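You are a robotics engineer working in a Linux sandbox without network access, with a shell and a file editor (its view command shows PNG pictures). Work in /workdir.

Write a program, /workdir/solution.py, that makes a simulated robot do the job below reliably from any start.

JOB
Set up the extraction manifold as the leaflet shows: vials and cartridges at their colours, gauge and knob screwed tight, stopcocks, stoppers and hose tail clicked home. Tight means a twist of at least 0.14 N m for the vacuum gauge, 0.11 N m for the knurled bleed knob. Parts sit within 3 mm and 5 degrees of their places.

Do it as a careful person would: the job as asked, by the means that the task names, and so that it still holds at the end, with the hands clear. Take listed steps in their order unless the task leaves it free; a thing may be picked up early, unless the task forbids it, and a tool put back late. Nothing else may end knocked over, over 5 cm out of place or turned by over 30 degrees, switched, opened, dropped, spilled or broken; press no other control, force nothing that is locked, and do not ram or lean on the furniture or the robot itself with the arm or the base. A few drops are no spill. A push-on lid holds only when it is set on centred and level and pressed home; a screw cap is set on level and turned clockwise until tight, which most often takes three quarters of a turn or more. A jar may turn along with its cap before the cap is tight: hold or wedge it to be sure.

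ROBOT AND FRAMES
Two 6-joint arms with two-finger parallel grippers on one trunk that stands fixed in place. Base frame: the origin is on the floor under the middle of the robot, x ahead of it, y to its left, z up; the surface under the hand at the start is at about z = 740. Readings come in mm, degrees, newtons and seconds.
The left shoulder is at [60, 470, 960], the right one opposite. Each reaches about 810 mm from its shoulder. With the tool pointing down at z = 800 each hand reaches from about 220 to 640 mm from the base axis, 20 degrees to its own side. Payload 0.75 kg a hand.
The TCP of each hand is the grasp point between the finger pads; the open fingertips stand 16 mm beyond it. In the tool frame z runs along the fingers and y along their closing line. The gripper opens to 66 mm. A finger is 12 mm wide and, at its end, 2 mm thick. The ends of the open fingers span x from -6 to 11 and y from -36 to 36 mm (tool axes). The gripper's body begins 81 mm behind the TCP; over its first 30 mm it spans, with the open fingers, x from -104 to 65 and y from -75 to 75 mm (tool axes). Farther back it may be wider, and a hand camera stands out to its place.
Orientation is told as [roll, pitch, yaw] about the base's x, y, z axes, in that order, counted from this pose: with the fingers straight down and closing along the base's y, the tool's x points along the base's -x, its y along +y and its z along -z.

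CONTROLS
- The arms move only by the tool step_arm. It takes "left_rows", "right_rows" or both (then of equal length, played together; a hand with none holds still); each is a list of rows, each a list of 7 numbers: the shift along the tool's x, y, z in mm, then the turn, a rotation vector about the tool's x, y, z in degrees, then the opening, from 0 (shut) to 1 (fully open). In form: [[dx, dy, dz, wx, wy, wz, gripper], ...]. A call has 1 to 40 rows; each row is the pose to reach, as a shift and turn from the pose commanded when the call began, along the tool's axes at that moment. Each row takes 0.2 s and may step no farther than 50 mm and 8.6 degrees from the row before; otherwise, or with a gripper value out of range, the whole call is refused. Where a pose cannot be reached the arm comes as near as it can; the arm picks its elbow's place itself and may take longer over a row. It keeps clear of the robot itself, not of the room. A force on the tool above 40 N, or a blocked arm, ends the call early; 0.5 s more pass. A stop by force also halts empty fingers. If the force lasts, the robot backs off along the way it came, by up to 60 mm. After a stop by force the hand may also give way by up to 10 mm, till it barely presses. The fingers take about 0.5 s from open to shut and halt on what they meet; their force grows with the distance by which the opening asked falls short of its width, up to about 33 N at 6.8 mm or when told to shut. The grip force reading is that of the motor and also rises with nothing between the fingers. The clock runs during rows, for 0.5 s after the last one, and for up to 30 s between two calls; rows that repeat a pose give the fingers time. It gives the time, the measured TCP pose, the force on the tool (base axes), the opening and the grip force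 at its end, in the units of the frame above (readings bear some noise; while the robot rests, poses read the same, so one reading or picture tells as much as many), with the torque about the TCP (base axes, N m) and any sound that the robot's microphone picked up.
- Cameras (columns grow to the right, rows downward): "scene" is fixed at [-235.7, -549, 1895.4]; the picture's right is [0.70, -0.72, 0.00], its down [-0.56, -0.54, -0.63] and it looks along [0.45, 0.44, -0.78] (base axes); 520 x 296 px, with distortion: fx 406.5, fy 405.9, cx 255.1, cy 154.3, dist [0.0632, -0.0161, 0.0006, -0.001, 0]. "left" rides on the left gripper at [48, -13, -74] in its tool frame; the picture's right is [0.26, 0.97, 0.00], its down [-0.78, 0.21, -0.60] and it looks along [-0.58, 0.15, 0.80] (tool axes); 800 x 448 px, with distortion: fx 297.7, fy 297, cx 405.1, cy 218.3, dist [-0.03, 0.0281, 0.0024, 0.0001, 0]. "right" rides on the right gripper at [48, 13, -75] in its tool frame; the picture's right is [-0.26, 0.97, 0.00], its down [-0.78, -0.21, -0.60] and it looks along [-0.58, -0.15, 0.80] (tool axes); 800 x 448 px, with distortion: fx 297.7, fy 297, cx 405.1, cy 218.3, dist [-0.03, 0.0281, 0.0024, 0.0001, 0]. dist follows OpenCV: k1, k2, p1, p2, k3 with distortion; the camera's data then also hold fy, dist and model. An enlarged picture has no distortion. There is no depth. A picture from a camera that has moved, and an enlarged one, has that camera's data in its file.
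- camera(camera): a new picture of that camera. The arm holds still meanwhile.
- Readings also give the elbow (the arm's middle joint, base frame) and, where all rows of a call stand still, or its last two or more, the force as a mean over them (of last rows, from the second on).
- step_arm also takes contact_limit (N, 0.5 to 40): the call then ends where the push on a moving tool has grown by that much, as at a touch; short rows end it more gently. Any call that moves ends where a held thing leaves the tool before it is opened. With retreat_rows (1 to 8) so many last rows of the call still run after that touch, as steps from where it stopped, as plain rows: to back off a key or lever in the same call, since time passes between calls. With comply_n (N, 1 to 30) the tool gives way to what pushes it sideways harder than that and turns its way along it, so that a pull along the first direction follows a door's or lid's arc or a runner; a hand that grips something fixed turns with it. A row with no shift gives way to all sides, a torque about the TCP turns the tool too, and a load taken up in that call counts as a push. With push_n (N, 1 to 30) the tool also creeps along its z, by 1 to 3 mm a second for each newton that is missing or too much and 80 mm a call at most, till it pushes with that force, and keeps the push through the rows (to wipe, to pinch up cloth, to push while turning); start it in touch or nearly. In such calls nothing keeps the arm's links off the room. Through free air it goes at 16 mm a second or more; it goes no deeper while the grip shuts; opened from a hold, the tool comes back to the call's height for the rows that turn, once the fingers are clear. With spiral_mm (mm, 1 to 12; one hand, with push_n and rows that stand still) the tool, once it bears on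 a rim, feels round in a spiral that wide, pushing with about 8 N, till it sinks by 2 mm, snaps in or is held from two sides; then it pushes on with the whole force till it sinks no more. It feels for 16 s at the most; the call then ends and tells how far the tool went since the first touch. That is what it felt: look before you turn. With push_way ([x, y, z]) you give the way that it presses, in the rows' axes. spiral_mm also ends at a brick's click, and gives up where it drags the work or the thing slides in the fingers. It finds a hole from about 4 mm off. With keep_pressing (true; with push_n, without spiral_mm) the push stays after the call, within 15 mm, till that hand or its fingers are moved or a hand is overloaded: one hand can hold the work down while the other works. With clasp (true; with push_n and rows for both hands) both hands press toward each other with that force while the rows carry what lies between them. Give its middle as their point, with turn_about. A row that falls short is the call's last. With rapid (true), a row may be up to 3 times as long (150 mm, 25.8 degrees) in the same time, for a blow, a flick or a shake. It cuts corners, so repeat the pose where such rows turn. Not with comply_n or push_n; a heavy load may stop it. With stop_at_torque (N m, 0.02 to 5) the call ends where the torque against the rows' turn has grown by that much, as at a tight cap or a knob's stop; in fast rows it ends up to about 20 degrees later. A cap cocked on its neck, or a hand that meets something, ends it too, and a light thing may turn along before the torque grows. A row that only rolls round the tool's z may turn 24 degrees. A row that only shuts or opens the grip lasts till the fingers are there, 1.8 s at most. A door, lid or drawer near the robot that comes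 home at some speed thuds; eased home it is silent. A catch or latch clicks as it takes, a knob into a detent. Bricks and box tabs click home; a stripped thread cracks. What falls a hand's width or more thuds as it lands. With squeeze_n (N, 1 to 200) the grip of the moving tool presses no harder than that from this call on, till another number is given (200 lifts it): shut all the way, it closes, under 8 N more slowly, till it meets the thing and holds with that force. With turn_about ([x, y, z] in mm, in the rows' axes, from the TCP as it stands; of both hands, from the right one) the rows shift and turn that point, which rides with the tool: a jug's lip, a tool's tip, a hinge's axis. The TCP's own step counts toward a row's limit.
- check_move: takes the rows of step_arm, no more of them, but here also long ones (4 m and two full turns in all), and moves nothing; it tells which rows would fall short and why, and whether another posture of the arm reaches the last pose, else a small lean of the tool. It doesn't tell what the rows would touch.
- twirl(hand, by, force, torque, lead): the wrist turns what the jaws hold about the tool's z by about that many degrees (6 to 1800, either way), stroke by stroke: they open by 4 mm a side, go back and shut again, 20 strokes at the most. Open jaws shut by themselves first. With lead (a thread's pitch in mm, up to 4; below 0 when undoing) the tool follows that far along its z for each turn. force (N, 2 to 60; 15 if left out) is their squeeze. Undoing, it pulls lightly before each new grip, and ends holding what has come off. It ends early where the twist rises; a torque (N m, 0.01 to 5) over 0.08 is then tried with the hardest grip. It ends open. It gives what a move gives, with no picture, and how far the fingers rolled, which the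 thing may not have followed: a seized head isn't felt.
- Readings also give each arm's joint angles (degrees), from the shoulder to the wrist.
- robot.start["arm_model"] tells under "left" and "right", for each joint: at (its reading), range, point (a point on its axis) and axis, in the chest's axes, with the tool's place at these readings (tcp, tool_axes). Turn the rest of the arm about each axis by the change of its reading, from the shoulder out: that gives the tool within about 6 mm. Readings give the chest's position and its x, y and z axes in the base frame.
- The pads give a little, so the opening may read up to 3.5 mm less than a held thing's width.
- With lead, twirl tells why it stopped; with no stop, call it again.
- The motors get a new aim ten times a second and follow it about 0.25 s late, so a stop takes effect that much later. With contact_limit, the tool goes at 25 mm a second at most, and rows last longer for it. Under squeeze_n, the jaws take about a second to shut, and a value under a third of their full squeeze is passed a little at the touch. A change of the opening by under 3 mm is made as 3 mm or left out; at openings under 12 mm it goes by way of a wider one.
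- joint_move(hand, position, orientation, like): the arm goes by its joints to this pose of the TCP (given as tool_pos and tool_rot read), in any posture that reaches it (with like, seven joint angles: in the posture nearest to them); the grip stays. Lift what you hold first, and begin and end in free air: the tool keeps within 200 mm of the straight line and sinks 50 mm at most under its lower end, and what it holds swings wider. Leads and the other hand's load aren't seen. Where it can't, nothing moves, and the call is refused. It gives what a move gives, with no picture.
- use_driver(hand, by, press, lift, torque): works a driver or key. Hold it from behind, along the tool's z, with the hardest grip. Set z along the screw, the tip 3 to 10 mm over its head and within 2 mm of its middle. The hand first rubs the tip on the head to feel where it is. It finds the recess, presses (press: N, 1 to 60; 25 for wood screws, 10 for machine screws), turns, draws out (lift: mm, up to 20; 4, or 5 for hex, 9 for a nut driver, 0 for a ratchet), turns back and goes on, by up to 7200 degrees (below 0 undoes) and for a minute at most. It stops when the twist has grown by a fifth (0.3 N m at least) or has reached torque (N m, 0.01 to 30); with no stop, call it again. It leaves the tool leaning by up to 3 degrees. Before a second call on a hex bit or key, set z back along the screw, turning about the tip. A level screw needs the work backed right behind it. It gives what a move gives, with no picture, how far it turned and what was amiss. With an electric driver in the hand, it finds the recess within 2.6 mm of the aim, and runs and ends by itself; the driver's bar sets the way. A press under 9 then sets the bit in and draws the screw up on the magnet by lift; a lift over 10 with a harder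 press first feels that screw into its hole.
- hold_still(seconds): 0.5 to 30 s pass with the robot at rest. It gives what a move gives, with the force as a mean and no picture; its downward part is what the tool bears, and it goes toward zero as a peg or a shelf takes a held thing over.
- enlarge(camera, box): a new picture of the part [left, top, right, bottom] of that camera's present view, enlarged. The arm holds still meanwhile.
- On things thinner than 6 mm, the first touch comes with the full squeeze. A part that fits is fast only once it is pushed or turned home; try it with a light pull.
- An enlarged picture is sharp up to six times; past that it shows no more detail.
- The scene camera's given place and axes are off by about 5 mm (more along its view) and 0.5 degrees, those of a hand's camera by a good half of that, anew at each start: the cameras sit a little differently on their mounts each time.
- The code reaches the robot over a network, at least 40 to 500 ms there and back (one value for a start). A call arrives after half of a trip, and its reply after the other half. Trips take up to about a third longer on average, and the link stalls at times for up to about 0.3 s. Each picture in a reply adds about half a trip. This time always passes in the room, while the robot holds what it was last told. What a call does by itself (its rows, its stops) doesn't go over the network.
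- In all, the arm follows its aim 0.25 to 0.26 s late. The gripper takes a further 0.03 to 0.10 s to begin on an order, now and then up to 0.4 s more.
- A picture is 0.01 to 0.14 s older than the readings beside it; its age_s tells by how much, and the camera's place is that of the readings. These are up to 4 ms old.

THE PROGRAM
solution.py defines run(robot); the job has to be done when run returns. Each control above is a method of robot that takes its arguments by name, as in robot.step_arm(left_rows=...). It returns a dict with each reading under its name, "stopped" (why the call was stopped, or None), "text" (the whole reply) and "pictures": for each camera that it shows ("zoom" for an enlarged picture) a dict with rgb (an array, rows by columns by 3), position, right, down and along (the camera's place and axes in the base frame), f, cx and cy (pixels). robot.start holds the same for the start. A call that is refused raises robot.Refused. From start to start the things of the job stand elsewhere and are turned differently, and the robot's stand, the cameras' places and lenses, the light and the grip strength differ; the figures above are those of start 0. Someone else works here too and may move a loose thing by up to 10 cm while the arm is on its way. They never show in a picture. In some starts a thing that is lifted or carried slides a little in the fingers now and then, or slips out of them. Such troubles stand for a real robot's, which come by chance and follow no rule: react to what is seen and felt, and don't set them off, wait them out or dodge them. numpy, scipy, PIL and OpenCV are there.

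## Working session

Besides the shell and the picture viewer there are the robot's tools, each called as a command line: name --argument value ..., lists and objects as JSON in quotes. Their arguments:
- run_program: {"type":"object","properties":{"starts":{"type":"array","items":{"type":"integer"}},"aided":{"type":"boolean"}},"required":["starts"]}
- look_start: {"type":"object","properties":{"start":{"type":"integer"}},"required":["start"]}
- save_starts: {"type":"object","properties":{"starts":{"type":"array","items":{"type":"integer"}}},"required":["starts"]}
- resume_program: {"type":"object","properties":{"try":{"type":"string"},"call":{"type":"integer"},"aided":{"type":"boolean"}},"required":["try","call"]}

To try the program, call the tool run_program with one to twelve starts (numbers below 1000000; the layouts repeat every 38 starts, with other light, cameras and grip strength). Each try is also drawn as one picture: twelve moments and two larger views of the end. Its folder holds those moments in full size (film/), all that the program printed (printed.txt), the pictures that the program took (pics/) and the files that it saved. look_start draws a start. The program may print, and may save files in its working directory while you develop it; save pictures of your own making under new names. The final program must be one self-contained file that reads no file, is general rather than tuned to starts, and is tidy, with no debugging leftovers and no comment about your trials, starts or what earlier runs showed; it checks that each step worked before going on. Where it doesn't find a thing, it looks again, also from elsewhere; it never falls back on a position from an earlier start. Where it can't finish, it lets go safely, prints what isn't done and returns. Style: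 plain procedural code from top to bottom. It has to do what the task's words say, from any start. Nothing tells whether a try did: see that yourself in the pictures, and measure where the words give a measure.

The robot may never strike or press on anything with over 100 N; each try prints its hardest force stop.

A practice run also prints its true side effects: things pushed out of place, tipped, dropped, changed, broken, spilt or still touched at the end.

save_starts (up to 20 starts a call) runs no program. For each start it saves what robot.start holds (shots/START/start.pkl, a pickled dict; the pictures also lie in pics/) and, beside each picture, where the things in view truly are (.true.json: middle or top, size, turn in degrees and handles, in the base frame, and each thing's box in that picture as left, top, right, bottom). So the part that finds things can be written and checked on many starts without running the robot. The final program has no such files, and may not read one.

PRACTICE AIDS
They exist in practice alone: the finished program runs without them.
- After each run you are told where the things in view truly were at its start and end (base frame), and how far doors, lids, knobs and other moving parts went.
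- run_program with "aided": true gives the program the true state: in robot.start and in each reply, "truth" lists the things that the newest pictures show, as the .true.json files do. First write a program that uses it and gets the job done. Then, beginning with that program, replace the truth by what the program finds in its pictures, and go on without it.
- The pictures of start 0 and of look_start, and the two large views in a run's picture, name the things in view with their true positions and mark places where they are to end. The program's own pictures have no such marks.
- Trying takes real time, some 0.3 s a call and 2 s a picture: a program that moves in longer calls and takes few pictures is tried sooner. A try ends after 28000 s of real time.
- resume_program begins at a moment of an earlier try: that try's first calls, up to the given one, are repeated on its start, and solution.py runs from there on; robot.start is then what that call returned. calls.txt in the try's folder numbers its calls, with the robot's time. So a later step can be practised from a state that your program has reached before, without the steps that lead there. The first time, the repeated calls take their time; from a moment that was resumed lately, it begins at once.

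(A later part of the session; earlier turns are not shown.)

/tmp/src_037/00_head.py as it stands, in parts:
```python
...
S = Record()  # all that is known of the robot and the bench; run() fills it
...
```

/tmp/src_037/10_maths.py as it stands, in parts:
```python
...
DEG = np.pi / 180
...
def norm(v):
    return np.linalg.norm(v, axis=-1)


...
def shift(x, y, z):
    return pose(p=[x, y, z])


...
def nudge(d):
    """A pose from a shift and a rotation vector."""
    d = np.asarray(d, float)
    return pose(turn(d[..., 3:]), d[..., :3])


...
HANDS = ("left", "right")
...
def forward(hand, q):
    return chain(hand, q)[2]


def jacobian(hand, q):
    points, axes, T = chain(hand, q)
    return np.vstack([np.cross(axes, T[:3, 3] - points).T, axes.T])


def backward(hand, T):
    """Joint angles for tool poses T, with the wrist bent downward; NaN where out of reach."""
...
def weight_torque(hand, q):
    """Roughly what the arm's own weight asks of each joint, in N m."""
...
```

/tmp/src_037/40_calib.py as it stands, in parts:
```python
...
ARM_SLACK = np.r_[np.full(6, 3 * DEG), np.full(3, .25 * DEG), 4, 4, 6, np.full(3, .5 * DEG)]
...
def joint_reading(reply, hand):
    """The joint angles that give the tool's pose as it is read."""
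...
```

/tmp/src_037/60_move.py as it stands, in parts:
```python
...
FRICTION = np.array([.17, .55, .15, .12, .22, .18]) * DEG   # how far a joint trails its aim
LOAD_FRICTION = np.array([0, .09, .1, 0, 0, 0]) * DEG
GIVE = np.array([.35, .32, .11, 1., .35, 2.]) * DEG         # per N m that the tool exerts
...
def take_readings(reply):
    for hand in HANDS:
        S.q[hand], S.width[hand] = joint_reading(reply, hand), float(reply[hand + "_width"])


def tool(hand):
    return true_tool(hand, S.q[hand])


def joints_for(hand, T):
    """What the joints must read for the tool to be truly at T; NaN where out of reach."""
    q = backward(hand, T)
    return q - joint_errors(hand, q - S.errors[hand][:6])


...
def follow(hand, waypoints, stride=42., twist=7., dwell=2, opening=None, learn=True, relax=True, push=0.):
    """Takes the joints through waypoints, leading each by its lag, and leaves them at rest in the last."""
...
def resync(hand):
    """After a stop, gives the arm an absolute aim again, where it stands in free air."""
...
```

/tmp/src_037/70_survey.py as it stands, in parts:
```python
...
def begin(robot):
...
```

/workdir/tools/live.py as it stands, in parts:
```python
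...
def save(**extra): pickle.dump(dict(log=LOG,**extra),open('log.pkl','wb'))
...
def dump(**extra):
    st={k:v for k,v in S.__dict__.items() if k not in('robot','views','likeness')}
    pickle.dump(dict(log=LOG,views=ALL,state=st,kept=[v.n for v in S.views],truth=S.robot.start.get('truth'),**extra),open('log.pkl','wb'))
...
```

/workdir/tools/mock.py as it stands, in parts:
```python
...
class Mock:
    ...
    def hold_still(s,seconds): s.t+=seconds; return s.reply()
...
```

```bash
cd /workdir; python - <<'E'
import json,glob,os
for f in sorted(glob.glob('runs/038_start173/pics/*.json'), key=lambda f:int(os.path.basename(f).split('_')[0])):
    n=int(os.path.basename(f).split('_')[0])
    if 575<n<700:
        d=json.load(open(f))
        print(os.path.basename(f), [round(x) for x in d['position']], [round(x,2) for x in d['along']])
E
cat tools/live.py | head -60; cat tools/dev_full.py
```

```text
577_zoom.json [462, 158, 941] [0.73, 0.07, -0.68]
579_zoom.json [510, 526, 936] [0.57, 0.1, -0.82]
586_zoom.json [511, 522, 932] [0.57, 0.1, -0.81]
590_zoom.json [541, 286, 978] [0.02, -0.56, -0.83]
591_zoom.json [541, 286, 978] [0.02, -0.56, -0.83]
604_zoom.json [545, 287, 950] [0.01, -0.56, -0.83]
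606_zoom.json [573, 454, 938] [-0.02, -0.57, -0.82]
612_zoom.json [565, 450, 932] [0.0, -0.57, -0.82]
615_zoom.json [546, 328, 972] [0.04, -0.56, -0.83]
616_zoom.json [546, 328, 972] [0.04, -0.56, -0.83]
632_zoom.json [544, 328, 955] [0.06, -0.56, -0.83]
634_zoom.json [520, 362, 1033] [0.03, -0.88, -0.47]
636_zoom.json [330, 288, 1056] [0.72, -0.48, -0.51]
638_zoom.json [358, 45, 998] [0.64, 0.65, -0.4]
641_left.json [702, 507, 904] [0.01, -0.13, -0.99]
648_left.json [721, 502, 901] [0.02, -0.14, -0.99]
655_left.json [602, 530, 1242] [-0.05, 0.24, -0.97]
657_zoom.json [598, 672, 1006] [0.24, 0.02, -0.97]
659_zoom.json [604, 373, 1043] [-0.56, -0.38, -0.73]
663_zoom.json [320, 284, 1028] [0.71, 0.1, -0.7]
667_zoom.json [376, 26, 1014] [0.14, 0.49, -0.86]
671_left.json [628, 522, 854] [0.73, 0.64, -0.25]
680_left.json [652, 535, 851] [0.74, 0.63, -0.24]
685_left.json [650, 536, 850] [0.73, 0.63, -0.24]
693_left.json [616, 583, 1038] [0.27, 0.44, -0.86]
695_zoom.json [536, 370, 1051] [0.06, -0.28, -0.96]
697_zoom.json [306, 236, 1020] [0.79, 0.23, -0.57]
"""dev harness for live experiments"""
import sys; sys.path.insert(0,'/workdir/tools')
from lib import *
import lib, resource
LIMIT=[5000]; LOG=[]; ECHO[0]=False
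class Rec:
    def __init__(s,robot): s.r=robot; s.start=robot.start; s.Refused=robot.Refused
    def __getattr__(s,k):
        def f(**kw):
            t=time.time(); r=getattr(s.r,k)(**kw)
            LOG.append((k,kw,{a:b for a,b in r.items() if a!='pictures'},time.time()-t)); CLOCK[0]=r.get('time_s',CLOCK[0])
            x=' | '.join(l for l in r.get('text','').split('\n') if l and not l.startswith(('left_','right_','chest','truth','time_s','left joints allow','right joints allow','stops so far')))
            if CLOCK[0]>LIMIT[0]: raise RuntimeError('dev time limit')
            if x and k not in('camera','enlarge'): note('   >>',len(LOG),k,x[:400])
            return r
        return f
def save(**extra): pickle.dump(dict(log=LOG,**extra),open('log.pkl','wb'))
def extra_text(r): return ' | '.join(l for l in r['text'].split('\n') if not l.startswith(('left_','right_','chest','truth')))
ALL=[]
_take=take_view
def _logged(*a,**k):
    v=_take(*a,**k); v.n=len(ALL); v.tag=getattr(S,'tag',''); v.truth=LOG[-1][2].get('truth')
    d={a:b for a,b in v.__dict__.items() if a not in('rgb','hidden','maps','blank')}; os.makedirs('views',exist_ok=True); cv2.imwrite(f'views/{v.n}.png',np.dstack([v.rgb,v.blank]),[cv2.IMWRITE_PNG_COMPRESSION,1]); d['T']={id(t):(t.kind,t.T) for t in S.things}; d['held']=S.held[v.hand] and (S.held[v.hand].thing.kind,S.held[v.hand].grip); d['t']=CLOCK[0]; d['call']=len(LOG); ALL.append(d); return v
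lib.take_view=take_view=_logged
def dump(**extra):
    st={k:v for k,v in S.__dict__.items() if k not in('robot','views','likeness')}
    pickle.dump(dict(log=LOG,views=ALL,state=st,kept=[v.n for v in S.views],truth=S.robot.start.get('truth'),**extra),open('log.pkl','wb'))
def truth_of(name): return [o for o in S.robot.start['truth'] if name in o['name']]

def all_truth():
    T={}
    for r in [S.robot.start]+[l[2] for l in LOG]:
        for o in r.get('truth') or []: T[(o['name'],*o['centre'])]=o
    return list(T.values())
def guarded(fn):
    import traceback
    def run(robot):
        try: fn(Rec(robot))
        except Exception: print("".join(traceback.format_exc().splitlines(True)[-1:])); note(traceback.format_exc())
        print('cpu',round(time.process_time()),'calls',len(LOG),'MB',resource.getrusage(0).ru_maxrss//1000); dump()
    return run
def start_no(): return int(os.getcwd().split('start')[-1])
import lib as _lib; _lib.print=lambda *a:note('print',*a) if 'askew' in str(a) else None
def warm(robot,run):
    begin(robot)
    st=pickle.load(open(f'/workdir/runs/{run}_start{start_no()}/log.pkl','rb'))['state']
    for k in('errors','things','sightings','calibrated','doubt','unknown','table_top'): setattr(S,k,st[k])
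    for h in HANDS: learn_colours(h,st['gain'][h])
    for t in S.things: t.shape=SHAPES[t.kind] if t.kind in SHAPES else t.shape; t.tried=[]; t.home=None; t.sure=t.fast=t.handle_seen=t.doubted=False; t.turned=0.; t.tamped=0; t.trued=0; t.shoves=0
MOCK='/tmp/m_start' in os.getcwd()
def save_warm(name='W'):
    os.makedirs(f'/workdir/runs/{name}_start{start_no()}',exist_ok=True)
    pickle.dump(dict(state={k:v for k,v in S.__dict__.items() if k not in('robot','views','likeness')},views=[],kept=[],truth=None),open(f'/workdir/runs/{name}_start{start_no()}/log.pkl','wb'))
import sys; sys.path.insert(0,'/workdir/tools')
from live import *
@guarded
def run(robot):
    LIMIT[0]=4200
    if MOCK: warm(robot,"W")
    else: begin(robot); survey(); save_warm()
    undone=[]
    try: do_steps(undone)
    except Trouble as t: print("STOP",t,undone); note("!! STOP",t)
    clear_hands()
```

```bash
cd /workdir; python - <<'E'
from PIL import Image
fs=['641_left','648_left','655_left','657_zoom','671_left','680_left','685_left','693_left']
W,H=640,358
M=Image.new('RGB',(W*2,H*4))
for i,f in enumerate(fs):
    M.paste(Image.open(f'runs/038_start173/pics/{f}.png').convert('RGB').resize((W,H)),((i%2)*W,(i//2)*H))
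M.save('v/m173.png')
E
```

```text
(no output)
```

View /workdir/v/m173.png

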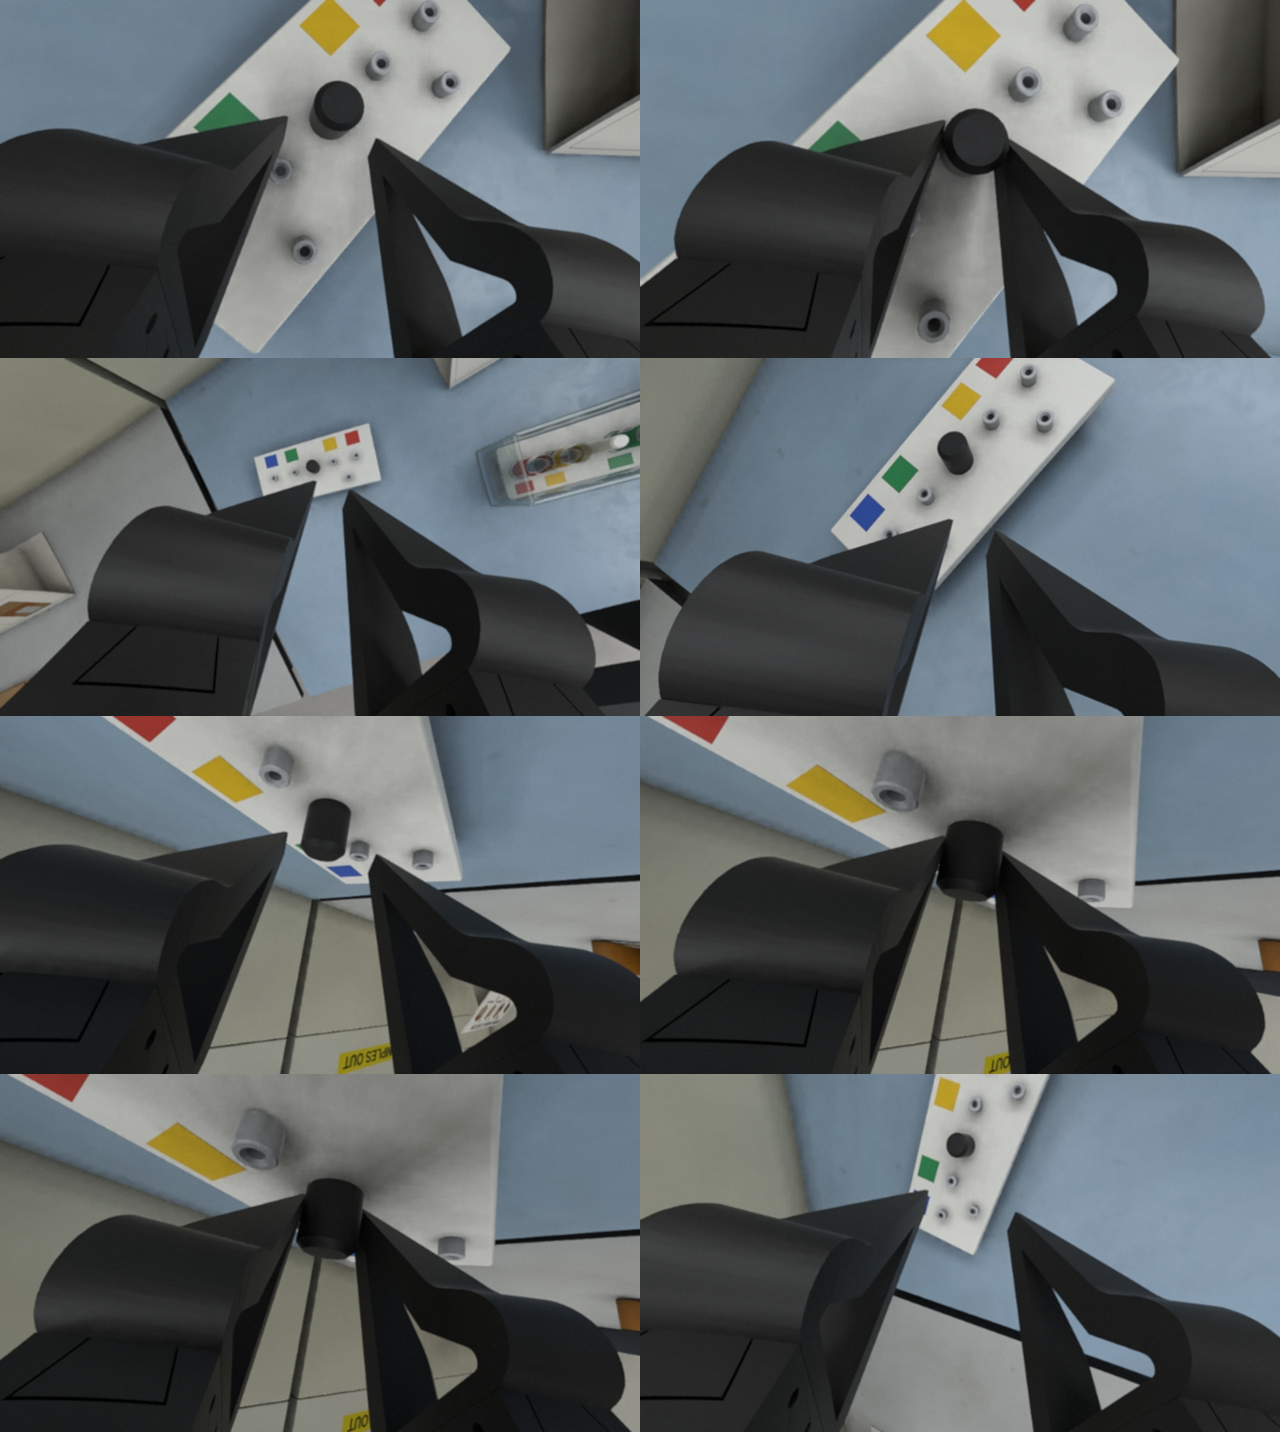

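```bash
cd /workdir; sed -n 60,162p src/10_maths.py; cat src/85_slide.py; ls runs | grep -E "^03[67]" | tr '\n' ' '
```

```text
def yaw_of(T):
    return np.arctan2(T[..., 1, 0], T[..., 0, 0])


def inv(T):
    R = np.swapaxes(T[..., :3, :3], -1, -2)
    return pose(R, -(R @ T[..., :3, 3:])[..., 0])


def apply(T, X):
    """Points X (n x 3, or one point) carried by the pose or poses T."""
    X = np.asarray(X, float)
    if X.ndim == 1:
        return T[..., :3, :3] @ X + T[..., :3, 3]
    return X @ np.swapaxes(T[..., :3, :3], -1, -2) + T[..., None, :3, 3]


def nudge(d):
    """A pose from a shift and a rotation vector."""
    d = np.asarray(d, float)
    return pose(turn(d[..., 3:]), d[..., :3])


def gap(A, B):
    """The shift and rotation vector that lead from A to B, in A's axes."""
    D = inv(A) @ B
    return np.concatenate([D[..., :3, 3], turn_vector(D[..., :3, :3])], -1)


def angle_between(a, b):
    return np.arccos(np.clip(dot(unit(a), unit(b)), -1, 1))


def swing(a, b):
    """The least rotation that takes direction a to direction b."""
    axis = np.cross(a, b)
    if norm(axis) < 1e-9:
        axis = np.cross(a, [.36, .48, .8])
    return turn(unit(axis) * angle_between(a, b))


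# ------------------------------------------------------------------ the arms' geometry

HANDS = ("left", "right")
OTHER = {"left": "right", "right": "left"}
SIDE = {"left": 1, "right": -1}
SHOULDER = {h: np.array([60., 470. * SIDE[h], 960.]) for h in HANDS}
UPPER_ARM, FOREARM, HAND_LENGTH = np.array([59.55, 0, 300]), 300., 199.7
JOINT_AXES = (2, 1, 1, 2, 1, 2)
TOOL_DOWN = np.diag([-1., 1, -1])
FULL_OPENING = 66.


def chain(hand, q):
    """For joint angles q: a point on each joint's axis, the axes, and the tool's pose."""
    q = np.asarray(q, float)
    R, frames = np.eye(3), []
    for k, axis in enumerate(JOINT_AXES):
        R = R @ about(axis, q[..., k])
        frames.append(R)
    elbow = SHOULDER[hand] + frames[1] @ UPPER_ARM
    wrist = elbow + FOREARM * frames[2][..., 2]
    shoulder = SHOULDER[hand] + 0 * elbow
    points = np.stack([shoulder, shoulder, elbow, wrist, wrist, wrist], -2)
    axes = np.stack([F[..., axis] for F, axis in zip(frames, JOINT_AXES)], -2)
    return points, axes, pose(R, wrist + HAND_LENGTH * R[..., 2])


def forward(hand, q):
    return chain(hand, q)[2]


def jacobian(hand, q):
    points, axes, T = chain(hand, q)
    return np.vstack([np.cross(axes, T[:3, 3] - points).T, axes.T])


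def backward(hand, T):
    """Joint angles for tool poses T, with the wrist bent downward; NaN where out of reach."""
    d = T[..., :3, 3] - HAND_LENGTH * T[..., :3, 2] - SHOULDER[hand]
    upper, skew = norm(UPPER_ARM), np.arctan2(UPPER_ARM[0], UPPER_ARM[2])
    c = (dot(d, d) - upper ** 2 - FOREARM ** 2) / (2 * upper * FOREARM)
    bend = np.arccos(np.where(abs(c) <= 1, c, np.nan))
    waist = np.arctan2(d[..., 1], d[..., 0])
    lean = (np.arctan2(np.hypot(d[..., 0], d[..., 1]), d[..., 2]) - skew
            - np.arctan2(FOREARM * np.sin(bend), upper + FOREARM * np.cos(bend)))
    M = about(1, -(lean + bend + skew)) @ about(2, -waist) @ T[..., :3, :3]
    return np.stack([waist, lean, bend + skew, np.arctan2(M[..., 1, 2], M[..., 0, 2]),
                     np.arccos(np.clip(M[..., 2, 2], -1, 1)), np.arctan2(M[..., 2, 1], -M[..., 2, 0])], -1)


def weight_torque(hand, q):
    """Roughly what the arm's own weight asks of each joint, in N m."""
    points, axes, T = chain(hand, q)
    shoulder, elbow, wrist = points[..., 1, :], points[..., 2, :], points[..., 3, :]
    masses = ((.8, (shoulder + elbow) / 2, 2), (.6, .45 * elbow + .55 * wrist, 3),
              (.9, wrist + 80 * T[..., :3, 2] - 10 * T[..., :3, 0], 6))
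    torque = 0
    for kg, centre, carriers in masses:
        lever = centre[..., None, :] - points
        moment = lever[..., 0] * axes[..., 1] - lever[..., 1] * axes[..., 0]
        torque = torque + kg * .00981 * moment * (np.arange(6) < carriers)
    return torque


# ------------------------------------------------------------------ sliding the chamber into reach

EASY_REACH = {"gauge": 560, "knob": 500, "hose tail": 600, "port": 600}
CHAMBER_MIDDLE = np.array([54., 0, 0])
CHAMBER_OUTLINE = np.array([(*at, z) for at in lattice(348, 110, 24, 8, CHAMBER_MIDDLE[:2], rim=True) for z in (6, 34)])
WALL_GRIPS = np.array([level(x, y, RIM - 14, (yaw + flip) * DEG) @ pose(about(1, np.pi + tilt * DEG)) @ shift(-PAD_MIDDLE, 0, 4 - FINGERTIP)
                       for x, y, yaw in [*[(x, y, 0) for x in (-90, -45, 0, 45, 90) for y in (-51, 51)],
                                         *[(x, y, 90) for x in (-116, 116) for y in (-24, 0, 24)]]
                       for flip in (0, 180) for tilt in range(-45, 46, 15)])


def displacement(chamber, poses):
    """How far the chamber has been slid in all when it is at the poses, as a share of the shift or turn that is allowed."""
    ends, slid = np.array([0 * CHAMBER_MIDDLE, CHAMBER_MIDDLE]), S.slid @ inv(chamber.T) @ poses
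    return np.maximum(norm(apply(slid, ends) - ends).max(-1) / 50, abs(yaw_of(slid)) / (30 * DEG))


def strain_at(spots, easy):
    """A cost for poses of the chamber: how far some spots of it lie beyond an easy reach."""
    def cost(poses):
        apart = np.min([norm((apply(poses, np.c_[spots, np.zeros(len(spots))]) - SHOULDER[hand])[..., :2]) for hand in HANDS], 0)
        return ((np.maximum(apart - easy, 0) / 40) ** 2).sum(-1)
    return cost


def crowding(thing):
    """A cost for poses of the chamber: how little room they leave the hand to get at a part."""
    return lambda poses: (np.maximum(150 - norm((apply(poses, CHAMBER_OUTLINE) - middle_of(thing))[..., :2]).min(-1), 0) / 12) ** 2


def plan_slide(chamber, hindrance, for_good):
    """A hand, its grip on a wall and the chamber's way to where it hinders less; None if it isn't worth it."""
    def strain(poses, allowed):
        beyond = np.maximum(displacement(chamber, poses) - allowed, 0)
        return hindrance(poses) + (60 * np.sign(beyond) + 60 * beyond if for_good else np.sign(beyond))

    def ways(moves, count):
        x, y, yaw = np.moveaxis(moves[:, None] * np.linspace(0, 1, count)[:, None], -1, 0)
        return chamber.T @ shift(*CHAMBER_MIDDLE) @ level(x, y, 0, yaw) @ shift(*-CHAMBER_MIDDLE)

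    moves = S.random.normal(size=(6000, 3)) * [55, 55, 22 * DEG]
    lengths = norm(moves * [1, 1, 110])
    costs = strain(ways(moves, 2)[:, 1], .65) + lengths / 50
    order = costs.argsort()[:1500]
    order = order[costs[order] < strain(chamber.T, .85) - 2.5]
    X = apply(ways(moves[order], 7), CHAMBER_OUTLINE)
    others = [t for t in obstacles(chamber) if t.T[2, 3] < TABLE + 5 or not within(chamber, t.T[:2, 3], 0)]
    room = clearance(X.reshape(-1, *CHAMBER_OUTLINE.shape), 0, others, 0).reshape(-1, 7)
    on_table = look_up(S.table_top, (X[:, -1, :, :2] - BENCH[0]) / 4, 0).all(-1)
    slides = []
    for k in order[on_table & (room >= np.minimum(14, room[:, :1] + np.arange(7))).all(1)][:12]:
        way, lever = ways(moves[k:k + 1], 4)[0], WALL_GRIPS[:, :2, 3] - CHAMBER_MIDDLE[:2]
        twist = abs(110 ** 2 * moves[k, 2] - lever[:, 0] * moves[k, 1] + lever[:, 1] * moves[k, 0]) / lengths[k]
        trailing = (51 * abs(moves[k, 1]) - lever[:, 1] * moves[k, 1]) / lengths[k]  # pushed from behind, it tips and jams
        for hand in HANDS:
            cost = np.max([rate_tools(hand, T @ WALL_GRIPS, 45, 28, 25, [chamber] * bool(n)) for n, T in enumerate(way)], 0)
            cost += twist / 20 + trailing / 12 + np.maximum(norm((way[-1] @ WALL_GRIPS)[:, :2, 3] - SHOULDER[hand][:2]) - 500, 0) / 40
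            slides.append(Record(cost=cost.min() + costs[k], hand=hand, grip=WALL_GRIPS[cost.argmin()], way=way))
    slide = min(slides, key=lambda s: s.cost, default=None)
    note("slide", strain(chamber.T, .85), displacement(chamber, chamber.T), len(order), slide and (slide.hand, slide.grip[:3, 3].round(), slide.cost, gap(chamber.T, slide.way[-1]) * [1, 1, 1, 57, 57, 57]))
    return slide if slide and np.isfinite(slide.cost) else None


def drag(chamber, slide):
    """Leads the hand along the chamber's way, and then on by as much as it still trails."""
    hand, way = slide.hand, slide.way @ slide.grip
    if not follow(hand, joints_for(hand, way), 5, 2, learn=False, push=-4)["stopped"]:
        beyond = joints_for(hand, shift(*np.clip((way[-1] - tool(hand))[:2, 3], -15, 15), 0) @ way[-1:])
        if leeway(beyond)[0] > 0:
            follow(hand, beyond, 5, 2, learn=False, push=-4)
    T = tool(hand) @ inv(slide.grip)
    move_plate(chamber, level(*T[:2, 3], chamber.T[2, 3], yaw_of(T)))


def slide_chamber(hindrance, for_good=False):
    """Slides the chamber to where a cost of its pose is low; if for good, it must end near where it first stood."""
    chamber = known("chamber")[0]
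    for _ in range(8 if for_good else 4):
        S.cramped = 0
        slide = plan_slide(chamber, hindrance, for_good)
        if not slide:
            return
        if relocate(chamber):
            continue
        hand, before = slide.hand, chamber.T
        try:
            activate(hand)
            travel(hand, joints_for(hand, chamber.T @ slide.grip @ shift(0, 0, -45)), 28)
            arrive(hand, chamber.T @ slide.grip, EZ[None] * 10, 1.5)
            set_fingers(hand, 0, squeeze_n=200)
            note("  wall", S.width[hand])
            if gripping(hand, 4.3):
                drag(chamber, slide)
            ease(hand)
            set_fingers(hand, 28)
            glide(hand, tool(hand) @ shift(0, 0, -45))
        except Trouble:
            note("!!", sys.exc_info()[1])
            withdraw(hand)
        relocate(chamber)
        S.slid = S.slid @ inv(before) @ chamber.T
        note("  slid", gap(slide.way[-1], chamber.T) * [1, 1, 1, 57, 57, 57])
036_start104 036_start107 036_start110 036_start112 036_start113 036_start76 036_start77 036_start79 036_start81 036_start83 036_start84 036_start88 037_start118 037_start121 037_start127 037_start128 037_start129 037_start131 037_start134 037_start135 037_start137 037_start145 037_start148 037_start150 
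```

```bash
cd /workdir; cat > /tmp/t6.py <<'E'
import sys; sys.path.insert(0,'/workdir/tools')
from lib import *
import glob
def false_force(hand,path):
    out=[]
    for a,b in zip(path[:-1],path[1:]):
        q=(a+b)/2
        tq=weight_torque(hand,q)
        fr=(FRICTION+LOAD_FRICTION*abs(tq))/GIVE
        tau=np.tanh((b-a)/(.05*DEG))*fr
        J=jacobian(hand,q); J[:3]/=1000
        out.append(np.linalg.solve(J.T,tau)[:3])
    return np.array(out)
res=[]
for d in sorted(glob.glob('runs/03[67]_start*')):
    try: L=pickle.load(open(d+'/log.pkl','rb'))['log']
    except Exception as e: continue
    for i in range(1,len(L)):
        k,kw,r,_=L[i]
        if k!='step_arm': continue
        prev=next((L[j][2] for j in range(i-1,-1,-1) if 'left_tool_pos' in L[j][2]),None)
        if prev is None: continue
        for h in HANDS:
            rows=kw.get(h+'_rows')
            if rows is None or len(rows)<4: continue
            q0=joint_reading(prev,h); rows=np.array(rows)
            T=forward(h,q0)@nudge(rows[:,:6]*[1,1,1,DEG,DEG,DEG])
            path=np.vstack([q0,backward(h,T)])
            if not np.isfinite(path).all(): continue
            F=norm(false_force(h,path))
            st=r['stopped'] or ''
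            res.append((F.max(),F.argmax(),'force' in st,d,i,r['time_s'],path[F.argmax(),2]/DEG,st[:20],norm(r[h+'_contact_force']),norm(np.diff(rows[:,:3],axis=0)).max()))
pickle.dump(res,open('/tmp/res6.pkl','wb'))
F=np.array([r[0] for r in res]); s=np.array([r[2] for r in res])
for lo,hi in ((0,15),(15,20),(20,25),(25,30),(30,35),(35,40),(40,50),(50,70),(70,1e4)):
    m=(F>=lo)&(F<hi); print(lo,hi,m.sum(),s[m].sum())
for r in res:
    if r[2]: print([round(x,1) if isinstance(x,float) else x for x in r])
E
python /tmp/t6.py
```

```text
0 15 1818 0
15 20 3298 0
20 25 2111 1
25 30 1633 0
30 35 1368 0
35 40 1282 0
40 50 1842 0
50 70 2383 1
70 10000.0 1253 7
[np.float64(98.4), np.int64(19), True, 'runs/036_start79', 506, 1187.0, np.float64(39.8), 'stopped in row 15 (l', np.float64(28.4), np.float64(17.2)]
[np.float64(77.6), np.int64(8), True, 'runs/036_start79', 523, 1220.1, np.float64(47.3), 'stopped in row 6 (le', np.float64(23.2), np.float64(22.2)]
[np.float64(69.0), np.int64(9), True, 'runs/036_start79', 559, 1299.0, np.float64(50.4), 'stopped in row 7 (le', np.float64(3.3), np.float64(24.7)]
[np.float64(22.7), np.int64(0), True, 'runs/036_start88', 165, 352.4, np.float64(39.4), 'stopped in row 4 (le', np.float64(9.3), np.float64(5.9)]
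[np.float64(94.7), np.int64(20), True, 'runs/037_start134', 502, 1208.6, np.float64(39.7), 'stopped in row 12 (l', np.float64(28.3), np.float64(5.0)]
[np.float64(96.1), np.int64(13), True, 'runs/037_start134', 517, 1244.1, np.float64(39.1), 'stopped in row 5 (le', np.float64(24.4), np.float64(21.6)]
[np.float64(71.6), np.int64(9), True, 'runs/037_start134', 530, 1274.3, np.float64(49.6), 'stopped in row 8 (le', np.float64(29.0), np.float64(4.8)]
[np.float64(97.4), np.int64(25), True, 'runs/037_start135', 386, 876.3, np.float64(39.4), 'stopped in row 16 (l', np.float64(24.2), np.float64(7.6)]
[np.float64(93.7), np.int64(11), True, 'runs/037_start135', 398, 897.9, np.float64(41.0), 'stopped in row 9 (le', np.float64(2.5), np.float64(14.4)]
```

```bash
cd /workdir; cat > /tmp/t7.py <<'E'
import sys; sys.path.insert(0,'/workdir/tools')
from lib import *
import glob
data=[]
for d in sorted(glob.glob('runs/03[67]_start*')):
    try: L=pickle.load(open(d+'/log.pkl','rb'))['log']
    except Exception as e: continue
    for i in range(1,len(L)):
        k,kw,r,_=L[i]
        if k!='step_arm' : continue
        for h in HANDS:
            rows=kw.get(h+'_rows')
            if rows is None or len(rows)<4: continue
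            q=joint_reading(r,h); J=jacobian(h,q); J[:3]/=1000
            tau=J.T@np.r_[r[h+'_contact_force'],r[h+'_torque']]
            data.append((*tau,*weight_torque(h,q),'force' in (r['stopped'] or ''),np.allclose(rows[-1][:6],rows[-2][:6]),r[h+'_width']))
D=np.array(data)
np.set_printoptions(precision=2,suppress=True,linewidth=150)
for name,m in (('relaxed',(D[:,13]==0)&(D[:,12]==0)),('held',(D[:,13]==1)&(D[:,12]==0))):
    print(name,m.sum())
    for j in range(6): print(j,np.percentile(D[m,j],[1,10,25,50,75,90,99]), 'weight',np.percentile(D[m,6+j],[10,50,90]))
print(D[D[:,12]==1][:,:12])
print(FRICTION/GIVE, LOAD_FRICTION/GIVE)
E
python /tmp/t7.py
```

```text
relaxed 13347
0 [-1.55 -0.57 -0.26  0.01  0.3   0.67  1.81] weight [0. 0. 0.]
1 [-2.69 -0.79 -0.09  0.47  1.12  1.85  3.2 ] weight [4.15 7.3  8.7 ]
2 [-4.74 -3.   -1.52 -0.02  1.42  2.97  4.86] weight [2.63 3.37 3.76]
3 [-0.58 -0.24 -0.11  0.    0.11  0.24  0.68] weight [-0.26 -0.01  0.28]
4 [-3.56 -1.92 -0.96 -0.25  0.46  1.47  3.49] weight [-0.28  0.03  0.3 ]
5 [-0.09 -0.05 -0.02  0.    0.03  0.05  0.16] weight [-0.01 -0.    0.01]
held 3638
0 [-2.18 -0.88 -0.4  -0.05  0.25  0.6   1.79] weight [0. 0. 0.]
1 [-14.65  -7.93  -3.67  -1.88  -0.83   0.34   2.38] weight [4.78 7.4  8.66]
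2 [-8.78 -4.66 -2.66 -1.38  0.43  2.53  5.22] weight [2.45 3.25 3.75]
3 [-2.11 -0.49 -0.19 -0.03  0.11  0.3   1.79] weight [-0.2   0.04  0.3 ]
4 [-3.6  -1.41 -0.39  0.26  1.39  2.51  4.34] weight [-0.4  -0.01  0.28]
5 [-0.35 -0.08 -0.04 -0.01  0.02  0.05  0.22] weight [-0.  0.  0.]
[[-0.84 -4.76 -8.07 -0.22 -5.4   0.07  0.    8.73  3.76 -0.11  0.21 -0.  ]
 [-0.64 -5.65 -7.33 -0.16 -4.24  0.12  0.    8.75  3.76 -0.1   0.21 -0.01]
 [-0.41 -1.34 -1.38 -0.12 -0.77 -0.03  0.    8.53  3.6  -0.02  0.06  0.  ]
 [-0.12 -0.28  1.27  0.08  1.52  0.01  0.    8.94  3.62  0.04  0.02  0.  ]
 [-0.65 -4.69 -8.36  0.3  -5.48  0.07  0.    8.42  3.57 -0.22  0.05  0.  ]
 [-0.76 -5.51 -7.72  0.25 -4.66  0.15  0.    8.45  3.52 -0.07 -0.01 -0.  ]
 [-2.52 -4.26 -7.75  0.74 -5.49  0.08  0.    8.65  3.6  -0.38  0.04  0.  ]
 [-0.15 -4.22 -7.21  0.26 -4.23 -0.04  0.    8.5   3.7  -0.14  0.2   0.01]
 [-0.31 -1.37 -0.68  0.06 -0.35  0.02  0.    8.88  3.76 -0.16  0.18  0.01]]
[0.49 1.72 1.36 0.12 0.63 0.09] [0.   0.28 0.91 0.   0.   0.  ]
```

```bash
cd /workdir; grep -n "def begin" -A32 src/*.py | cut -d- -f3- | cut -c1-170; grep -n "def joint_reading" -A6 src/*.py | cut -d- -f3-; cat runs/038_start173/pics/680_left.json | head -c 900
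```

```text
src/70_survey.py:242:def begin(robot):
    start = robot.start
    S.__dict__.clear()
    S.robot, S.random = robot, np.random.default_rng(1)
    S.q, S.width, S.aim, S.gain, S.likeness = {}, {}, {}, {}, {}
    S.trim = {h: np.zeros((2, 6)) for h in HANDS}
    S.errors = {h: np.zeros(len(ARM_SLACK)) for h in HANDS}
    S.held, S.load = dict.fromkeys(HANDS), dict.fromkeys(HANDS, 0.)
    S.adrift, S.heard, S.cramped, S.troubles = dict.fromkeys(HANDS, True), "", 0, 0
    S.things, S.views, S.sightings, S.calibrated, S.grips = [], [], [], False, {}
    S.unknown = [Record(T=np.eye(4), shape=[block(700, 2000, 0, 875, (540, 0)), block(300, 1000, 0, 1025, (740, 150))])]
    S.slid = np.eye(4)
    take_readings(start)
    S.opening = dict.fromkeys(HANDS, FULL_OPENING)
    S.given_mount = {h: inv(tool_reading(start, h)) @ picture_pose(start["pictures"][h]) for h in HANDS}
    S.lens = {h: Record(f=start["pictures"][h]["f"], centre=np.array([start["pictures"][h][c] for c in ("cx", "cy")])) for h in HANDS}
    for hand in HANDS:
        resync(hand)
    for hand in HANDS:
        park(hand)
src/40_calib.py:37:def joint_reading(reply, hand):
    """The joint angles that give the tool's pose as it is read."""
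    q = np.array(reply[hand + "_joint angles"], float)[[0, 1, 3, 4, 5, 6]] * joint_signs(hand)
    read = tool_reading(reply, hand)
    weights = np.r_[np.ones(3), np.full(3, 1 / DEG)]
    T = forward(hand, q)
    miss = np.r_[read[:3, 3] - T[:3, 3], turn_vector(read[:3, :3] @ T[:3, :3].T)] * weights
{"position": [651.5, 534.6, 851.0], "right": [-0.6696, 0.7336, -0.1157], "down": [0.1026, 0.2457, 0.9639], "along": [0.7356, 0.6336, -0.2398], "f": 297.7, "cx": 405.1, "cy": 218.3, "fy": 297.0, "dist": [-0.03, 0.0281, 0.0024, 0.0001, 0], "model": "radial", "age_s": 0.03}
```

```bash
cd /workdir; cp solution.py /tmp/solution_038.py; cat > solution.py <<'E'
import sys; sys.path.insert(0,'/workdir/tools')
from live import *
import lib
np.set_printoptions(precision=1,suppress=True,linewidth=170)
@guarded
def run(robot):
    rs,pk=lib.resync,lib.park
    lib.park=lambda h:None; lib.resync=lambda h:None
    st=robot.start
    if 'left' not in st.get('pictures',{}) or 'right' not in st.get('pictures',{}):
        S.__dict__.clear(); S.robot,S.random=robot,np.random.default_rng(1)
        S.q,S.width,S.aim={}, {}, {}
        S.trim={h:np.zeros((2,6)) for h in HANDS}; S.errors={h:np.zeros(len(ARM_SLACK)) for h in HANDS}
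        S.held,S.load=dict.fromkeys(HANDS),dict.fromkeys(HANDS,0.); S.adrift,S.heard=dict.fromkeys(HANDS,True),""
        r=robot.hold_still(seconds=.5); take_readings(r); S.opening=dict.fromkeys(HANDS,66.); S.views=[]
    else: begin(robot)
    lib.resync=rs
    h='left'; S.opening[h]=0.; S.load[h]=.25
    q0=S.q[h].copy(); print('q0',q0/DEG,tool(h)[:3,3],tool(h)[:3,2],S.width[h],r[h+'_contact_force'])
    resync(h)
    def rep(name,r): print(name,(r['stopped'] or 'ok')[:22],'q',S.q[h]/DEG,'F',np.array(r[h+'_contact_force']),'M',np.array(r[h+'_torque']),'w',S.width[h])
    def go(name,way,stride=42,twist=7,**k):
        resync(h); r=follow(h,np.array(way),stride,twist,learn=False,**k); rep(name,r); return r
    T0=tool(h)
    up=joints_for(h,shift(0,0,60)@T0)
    inw=joints_for(h,shift(-120,-20,110)@T0)
    print('up',up/DEG,'inw',inw/DEG)
    go('A direct',[inw],relax=False); go(' back',[q0],15,3,relax=False)
    go('B slow',[inw],10,2,relax=False); go(' back',[q0],15,3,relax=False)
    go('C up',[up],relax=False); go('C in',[inw],relax=False); go(' back',[q0],15,3,relax=False)
    for j in range(6):
        for s in ((-1,1) if j!=1 else (-1,)):
            d=np.zeros(6); d[j]=s*2*DEG
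            go(f'  pre',[up],15,3); go(f'J{j} {s}',[up+d],10,1,relax=False)
E
```

```text
(no output)
```

resume_program --try "038_start173" --call 624

```text
start 173: the program ran to its end; ended at 1384 s after 35 calls; force stops 4, the hardest at 40 N; side effects: spe lid is still touched; picture: runs/039_start173/film.png
truly, at the start (base frame, mm): glass manifold chamber middle [552.0, 135.0, 797.0], turned -80.0 degrees; vial carrier middle [340.0, 420.0, 788.0], turned -94.0 degrees; manifold cover middle [736.0, 495.0, 772.0], turned 141.0 degrees; red collection vial middle [565.0, 407.0, 786.0], turned -102.0 degrees; red extraction cartridge middle [578.0, -81.0, 782.0], turned -41.0 degrees; yellow collection vial middle [556.0, 533.0, 786.0], turned -119.0 degrees; yellow extraction cartridge middle [630.0, -149.0, 782.0], turned -79.0 degrees; green collection vial middle [433.0, 303.0, 786.0], turned 59.0 degrees; green extraction cartridge middle [519.0, -78.0, 782.0], turned 95.0 degrees; blue collection vial middle [480.0, 462.0, 786.0], turned -147.0 degrees; blue extraction cartridge middle [555.0, -227.0, 790.0], turned -90.0 degrees; stopcock middle [491.0, -139.0, 769.0], turned -90.0 degrees; stopcock middle [491.0, -183.0, 769.0], turned -90.0 degrees; stopcock middle [491.0, -227.0, 769.0], turned -90.0 degrees; stopcock middle [469.0, -337.0, 745.0], turned 100.0 degrees; port stopper middle [425.0, -33.0, 746.0], turned 94.0 degrees
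truly, at the end (base frame, mm): glass manifold chamber middle [528.0, 147.0, 797.0], turned -98.0 degrees; vial carrier middle [534.0, 201.0, 796.0], turned -99.0 degrees; manifold cover middle [720.0, 597.0, 860.0], turned 75.0 degrees; red collection vial middle [547.0, 284.0, 798.0], turned -96.0 degrees; red extraction cartridge middle [578.0, -81.0, 782.0], turned -41.0 degrees; yellow collection vial middle [541.0, 242.0, 798.0], turned 147.0 degrees; yellow extraction cartridge middle [630.0, -149.0, 782.0], turned -79.0 degrees; green collection vial middle [528.0, 161.0, 798.0], turned 66.0 degrees; green extraction cartridge middle [519.0, -78.0, 782.0], turned 95.0 degrees; blue collection vial middle [522.0, 117.0, 798.0], turned 143.0 degrees; blue extraction cartridge middle [555.0, -227.0, 790.0], turned -90.0 degrees; stopcock middle [491.0, -139.0, 769.0], turned -90.0 degrees; stopcock middle [491.0, -183.0, 769.0], turned -90.0 degrees; stopcock middle [491.0, -227.0, 769.0], turned -90.0 degrees; stopcock middle [469.0, -337.0, 745.0], turned 100.0 degrees; port stopper middle [425.0, -33.0, 746.0], turned 94.0 degrees
23.7
 back ok q [  5.1  53.5  58.6  31.9  36.  -45.4] F [-11.7  -1.3   1.7] M [-0.   0.3  0.2] w 23.7
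C up stopped in row 5 (left q [  5.1  53.5  56.1  28.1  42.6 -40.4] F [5.4 0.2 0.2] M [-0.1  0.3  0.2] w 23.7
C in stopped in row 4 (left q [  5.   51.9  62.4  28.4  41.  -41.1] F [-19.8  -2.7  -0.4] M [ 0.  -0.3 -0.2] w 23.4
 back ok q [  5.2  53.2  58.8  31.7  36.2 -45.2] F [-17.9  -2.3   0.3] M [0.1 0.3 0.1] w 23.4
  pre ok q [  4.9  48.3  56.6  27.6  42.7 -40. ] F [10.2  1.3 -3.6] M [-0.1  0.1  0.1] w 23.4
J0 -1 ok q [  3.   48.3  56.1  27.4  42.9 -39.8] F [ 0.9 -0.4 -3.6] M [0.  0.1 0. ] w 23.4
  pre ok q [  5.1  48.3  56.9  27.6  42.6 -40. ] F [-14.2  -1.2  -5.1] M [ 0.1 -0.2 -0.1] w 23.4
J0 1 ok q [  7.2  48.4  56.3  27.4  42.7 -39.6] F [-16.1  -1.7  -1.3] M [0.1 0.3 0.1] w 23.4
  pre ok q [  5.   48.5  56.3  27.   43.2 -39.1] F [-5.4 -1.1 -6.3] M [-0.  -0.1 -0. ] w 23.4
J1 -1 ok q [  5.2  46.4  57.   27.3  42.6 -39.7] F [26.2  1.9 -6.2] M [-0.1  0.4  0.1] w 23.4
  pre ok q [  5.2  48.4  56.5  27.5  42.7 -39.6] F [-3.3 -0.3 -5.4] M [ 0.1 -0.2 -0.1] w 23.4
J2 -1 ok q [  5.   48.5  53.3  27.8  43.  -40.1] F [14.8  2.5 -6.9] M [-0.   0.3  0.1] w 23.4
  pre ok q [  5.   48.3  56.8  27.5  42.7 -39.9] F [-5.8 -0.5 -5.4] M [0.  0.1 0. ] w 23.4
J2 1 ok q [  5.1  48.2  58.7  27.9  42.7 -40.1] F [12.1  1.2 -2.8] M [0.  0.2 0.1] w 23.4
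  pre ok q [  5.1  48.6  56.   27.7  42.7 -39.8] F [14.9  1.  -2.3] M [-0.   0.1  0.1] w 23.4
J3 -1 ok q [  5.1  48.4  57.   25.1  42.7 -39.8] F [-4.  -0.1 -9.7] M [ 0.1 -0.3 -0.1] w 23.4
  pre ok q [  5.1  48.4  56.9  27.6  42.4 -40.1] F [12.1  0.5 -3.9] M [-0.1  0.2  0.1] w 23.4
J3 1 ok q [  5.1  48.4  56.   29.5  43.  -39.7] F [-3.4  0.2 -4.2] M [-0.1 -0.  -0.1] w 23.4
  pre ok q [  4.9  48.3  56.6  27.2  42.8 -39.6] F [-13.5  -1.7  -6.7] M [ 0.1 -0.3 -0.1] w 23.4
J4 -1 ok q [  5.1  48.3  56.2  27.3  40.8 -39.7] F [-0.5 -1.  -4.6] M [0.  0.4 0.2] w 23.4
  pre ok q [  5.   48.3  57.   27.8  42.8 -40.1] F [-1.6  0.4 -4.3] M [0.  0.1 0. ] w 23.4
J4 1 ok q [  5.1  48.6  56.4  27.7  44.3 -39.9] F [-21.3  -2.1  -2.4] M [-0.1 -0.3 -0.1] w 23.4
  pre ok q [  5.1  48.5  56.7  27.3  43.  -39.8] F [-1.8 -0.3 -4.7] M [-0.1  0.3  0.2] w 23.4
J5 -1 ok q [  5.1  48.5  56.   27.5  42.9 -41.4] F [ 8.2  1.4 -8.2] M [0.1 0.3 0.1] w 23.4
  pre ok q [  5.   48.4  56.7  27.8  42.7 -40.1] F [-12.9  -1.1  -5.8] M [ 0.1 -0.3 -0.2] w 23.4
J5 1 ok q [  5.2  48.4  56.1  27.2  42.7 -38. ] F [ 2.8  0.1 -3.6] M [-0.1  0.4  0.2] w 23.4
cpu 2 calls 35 MB 89
```

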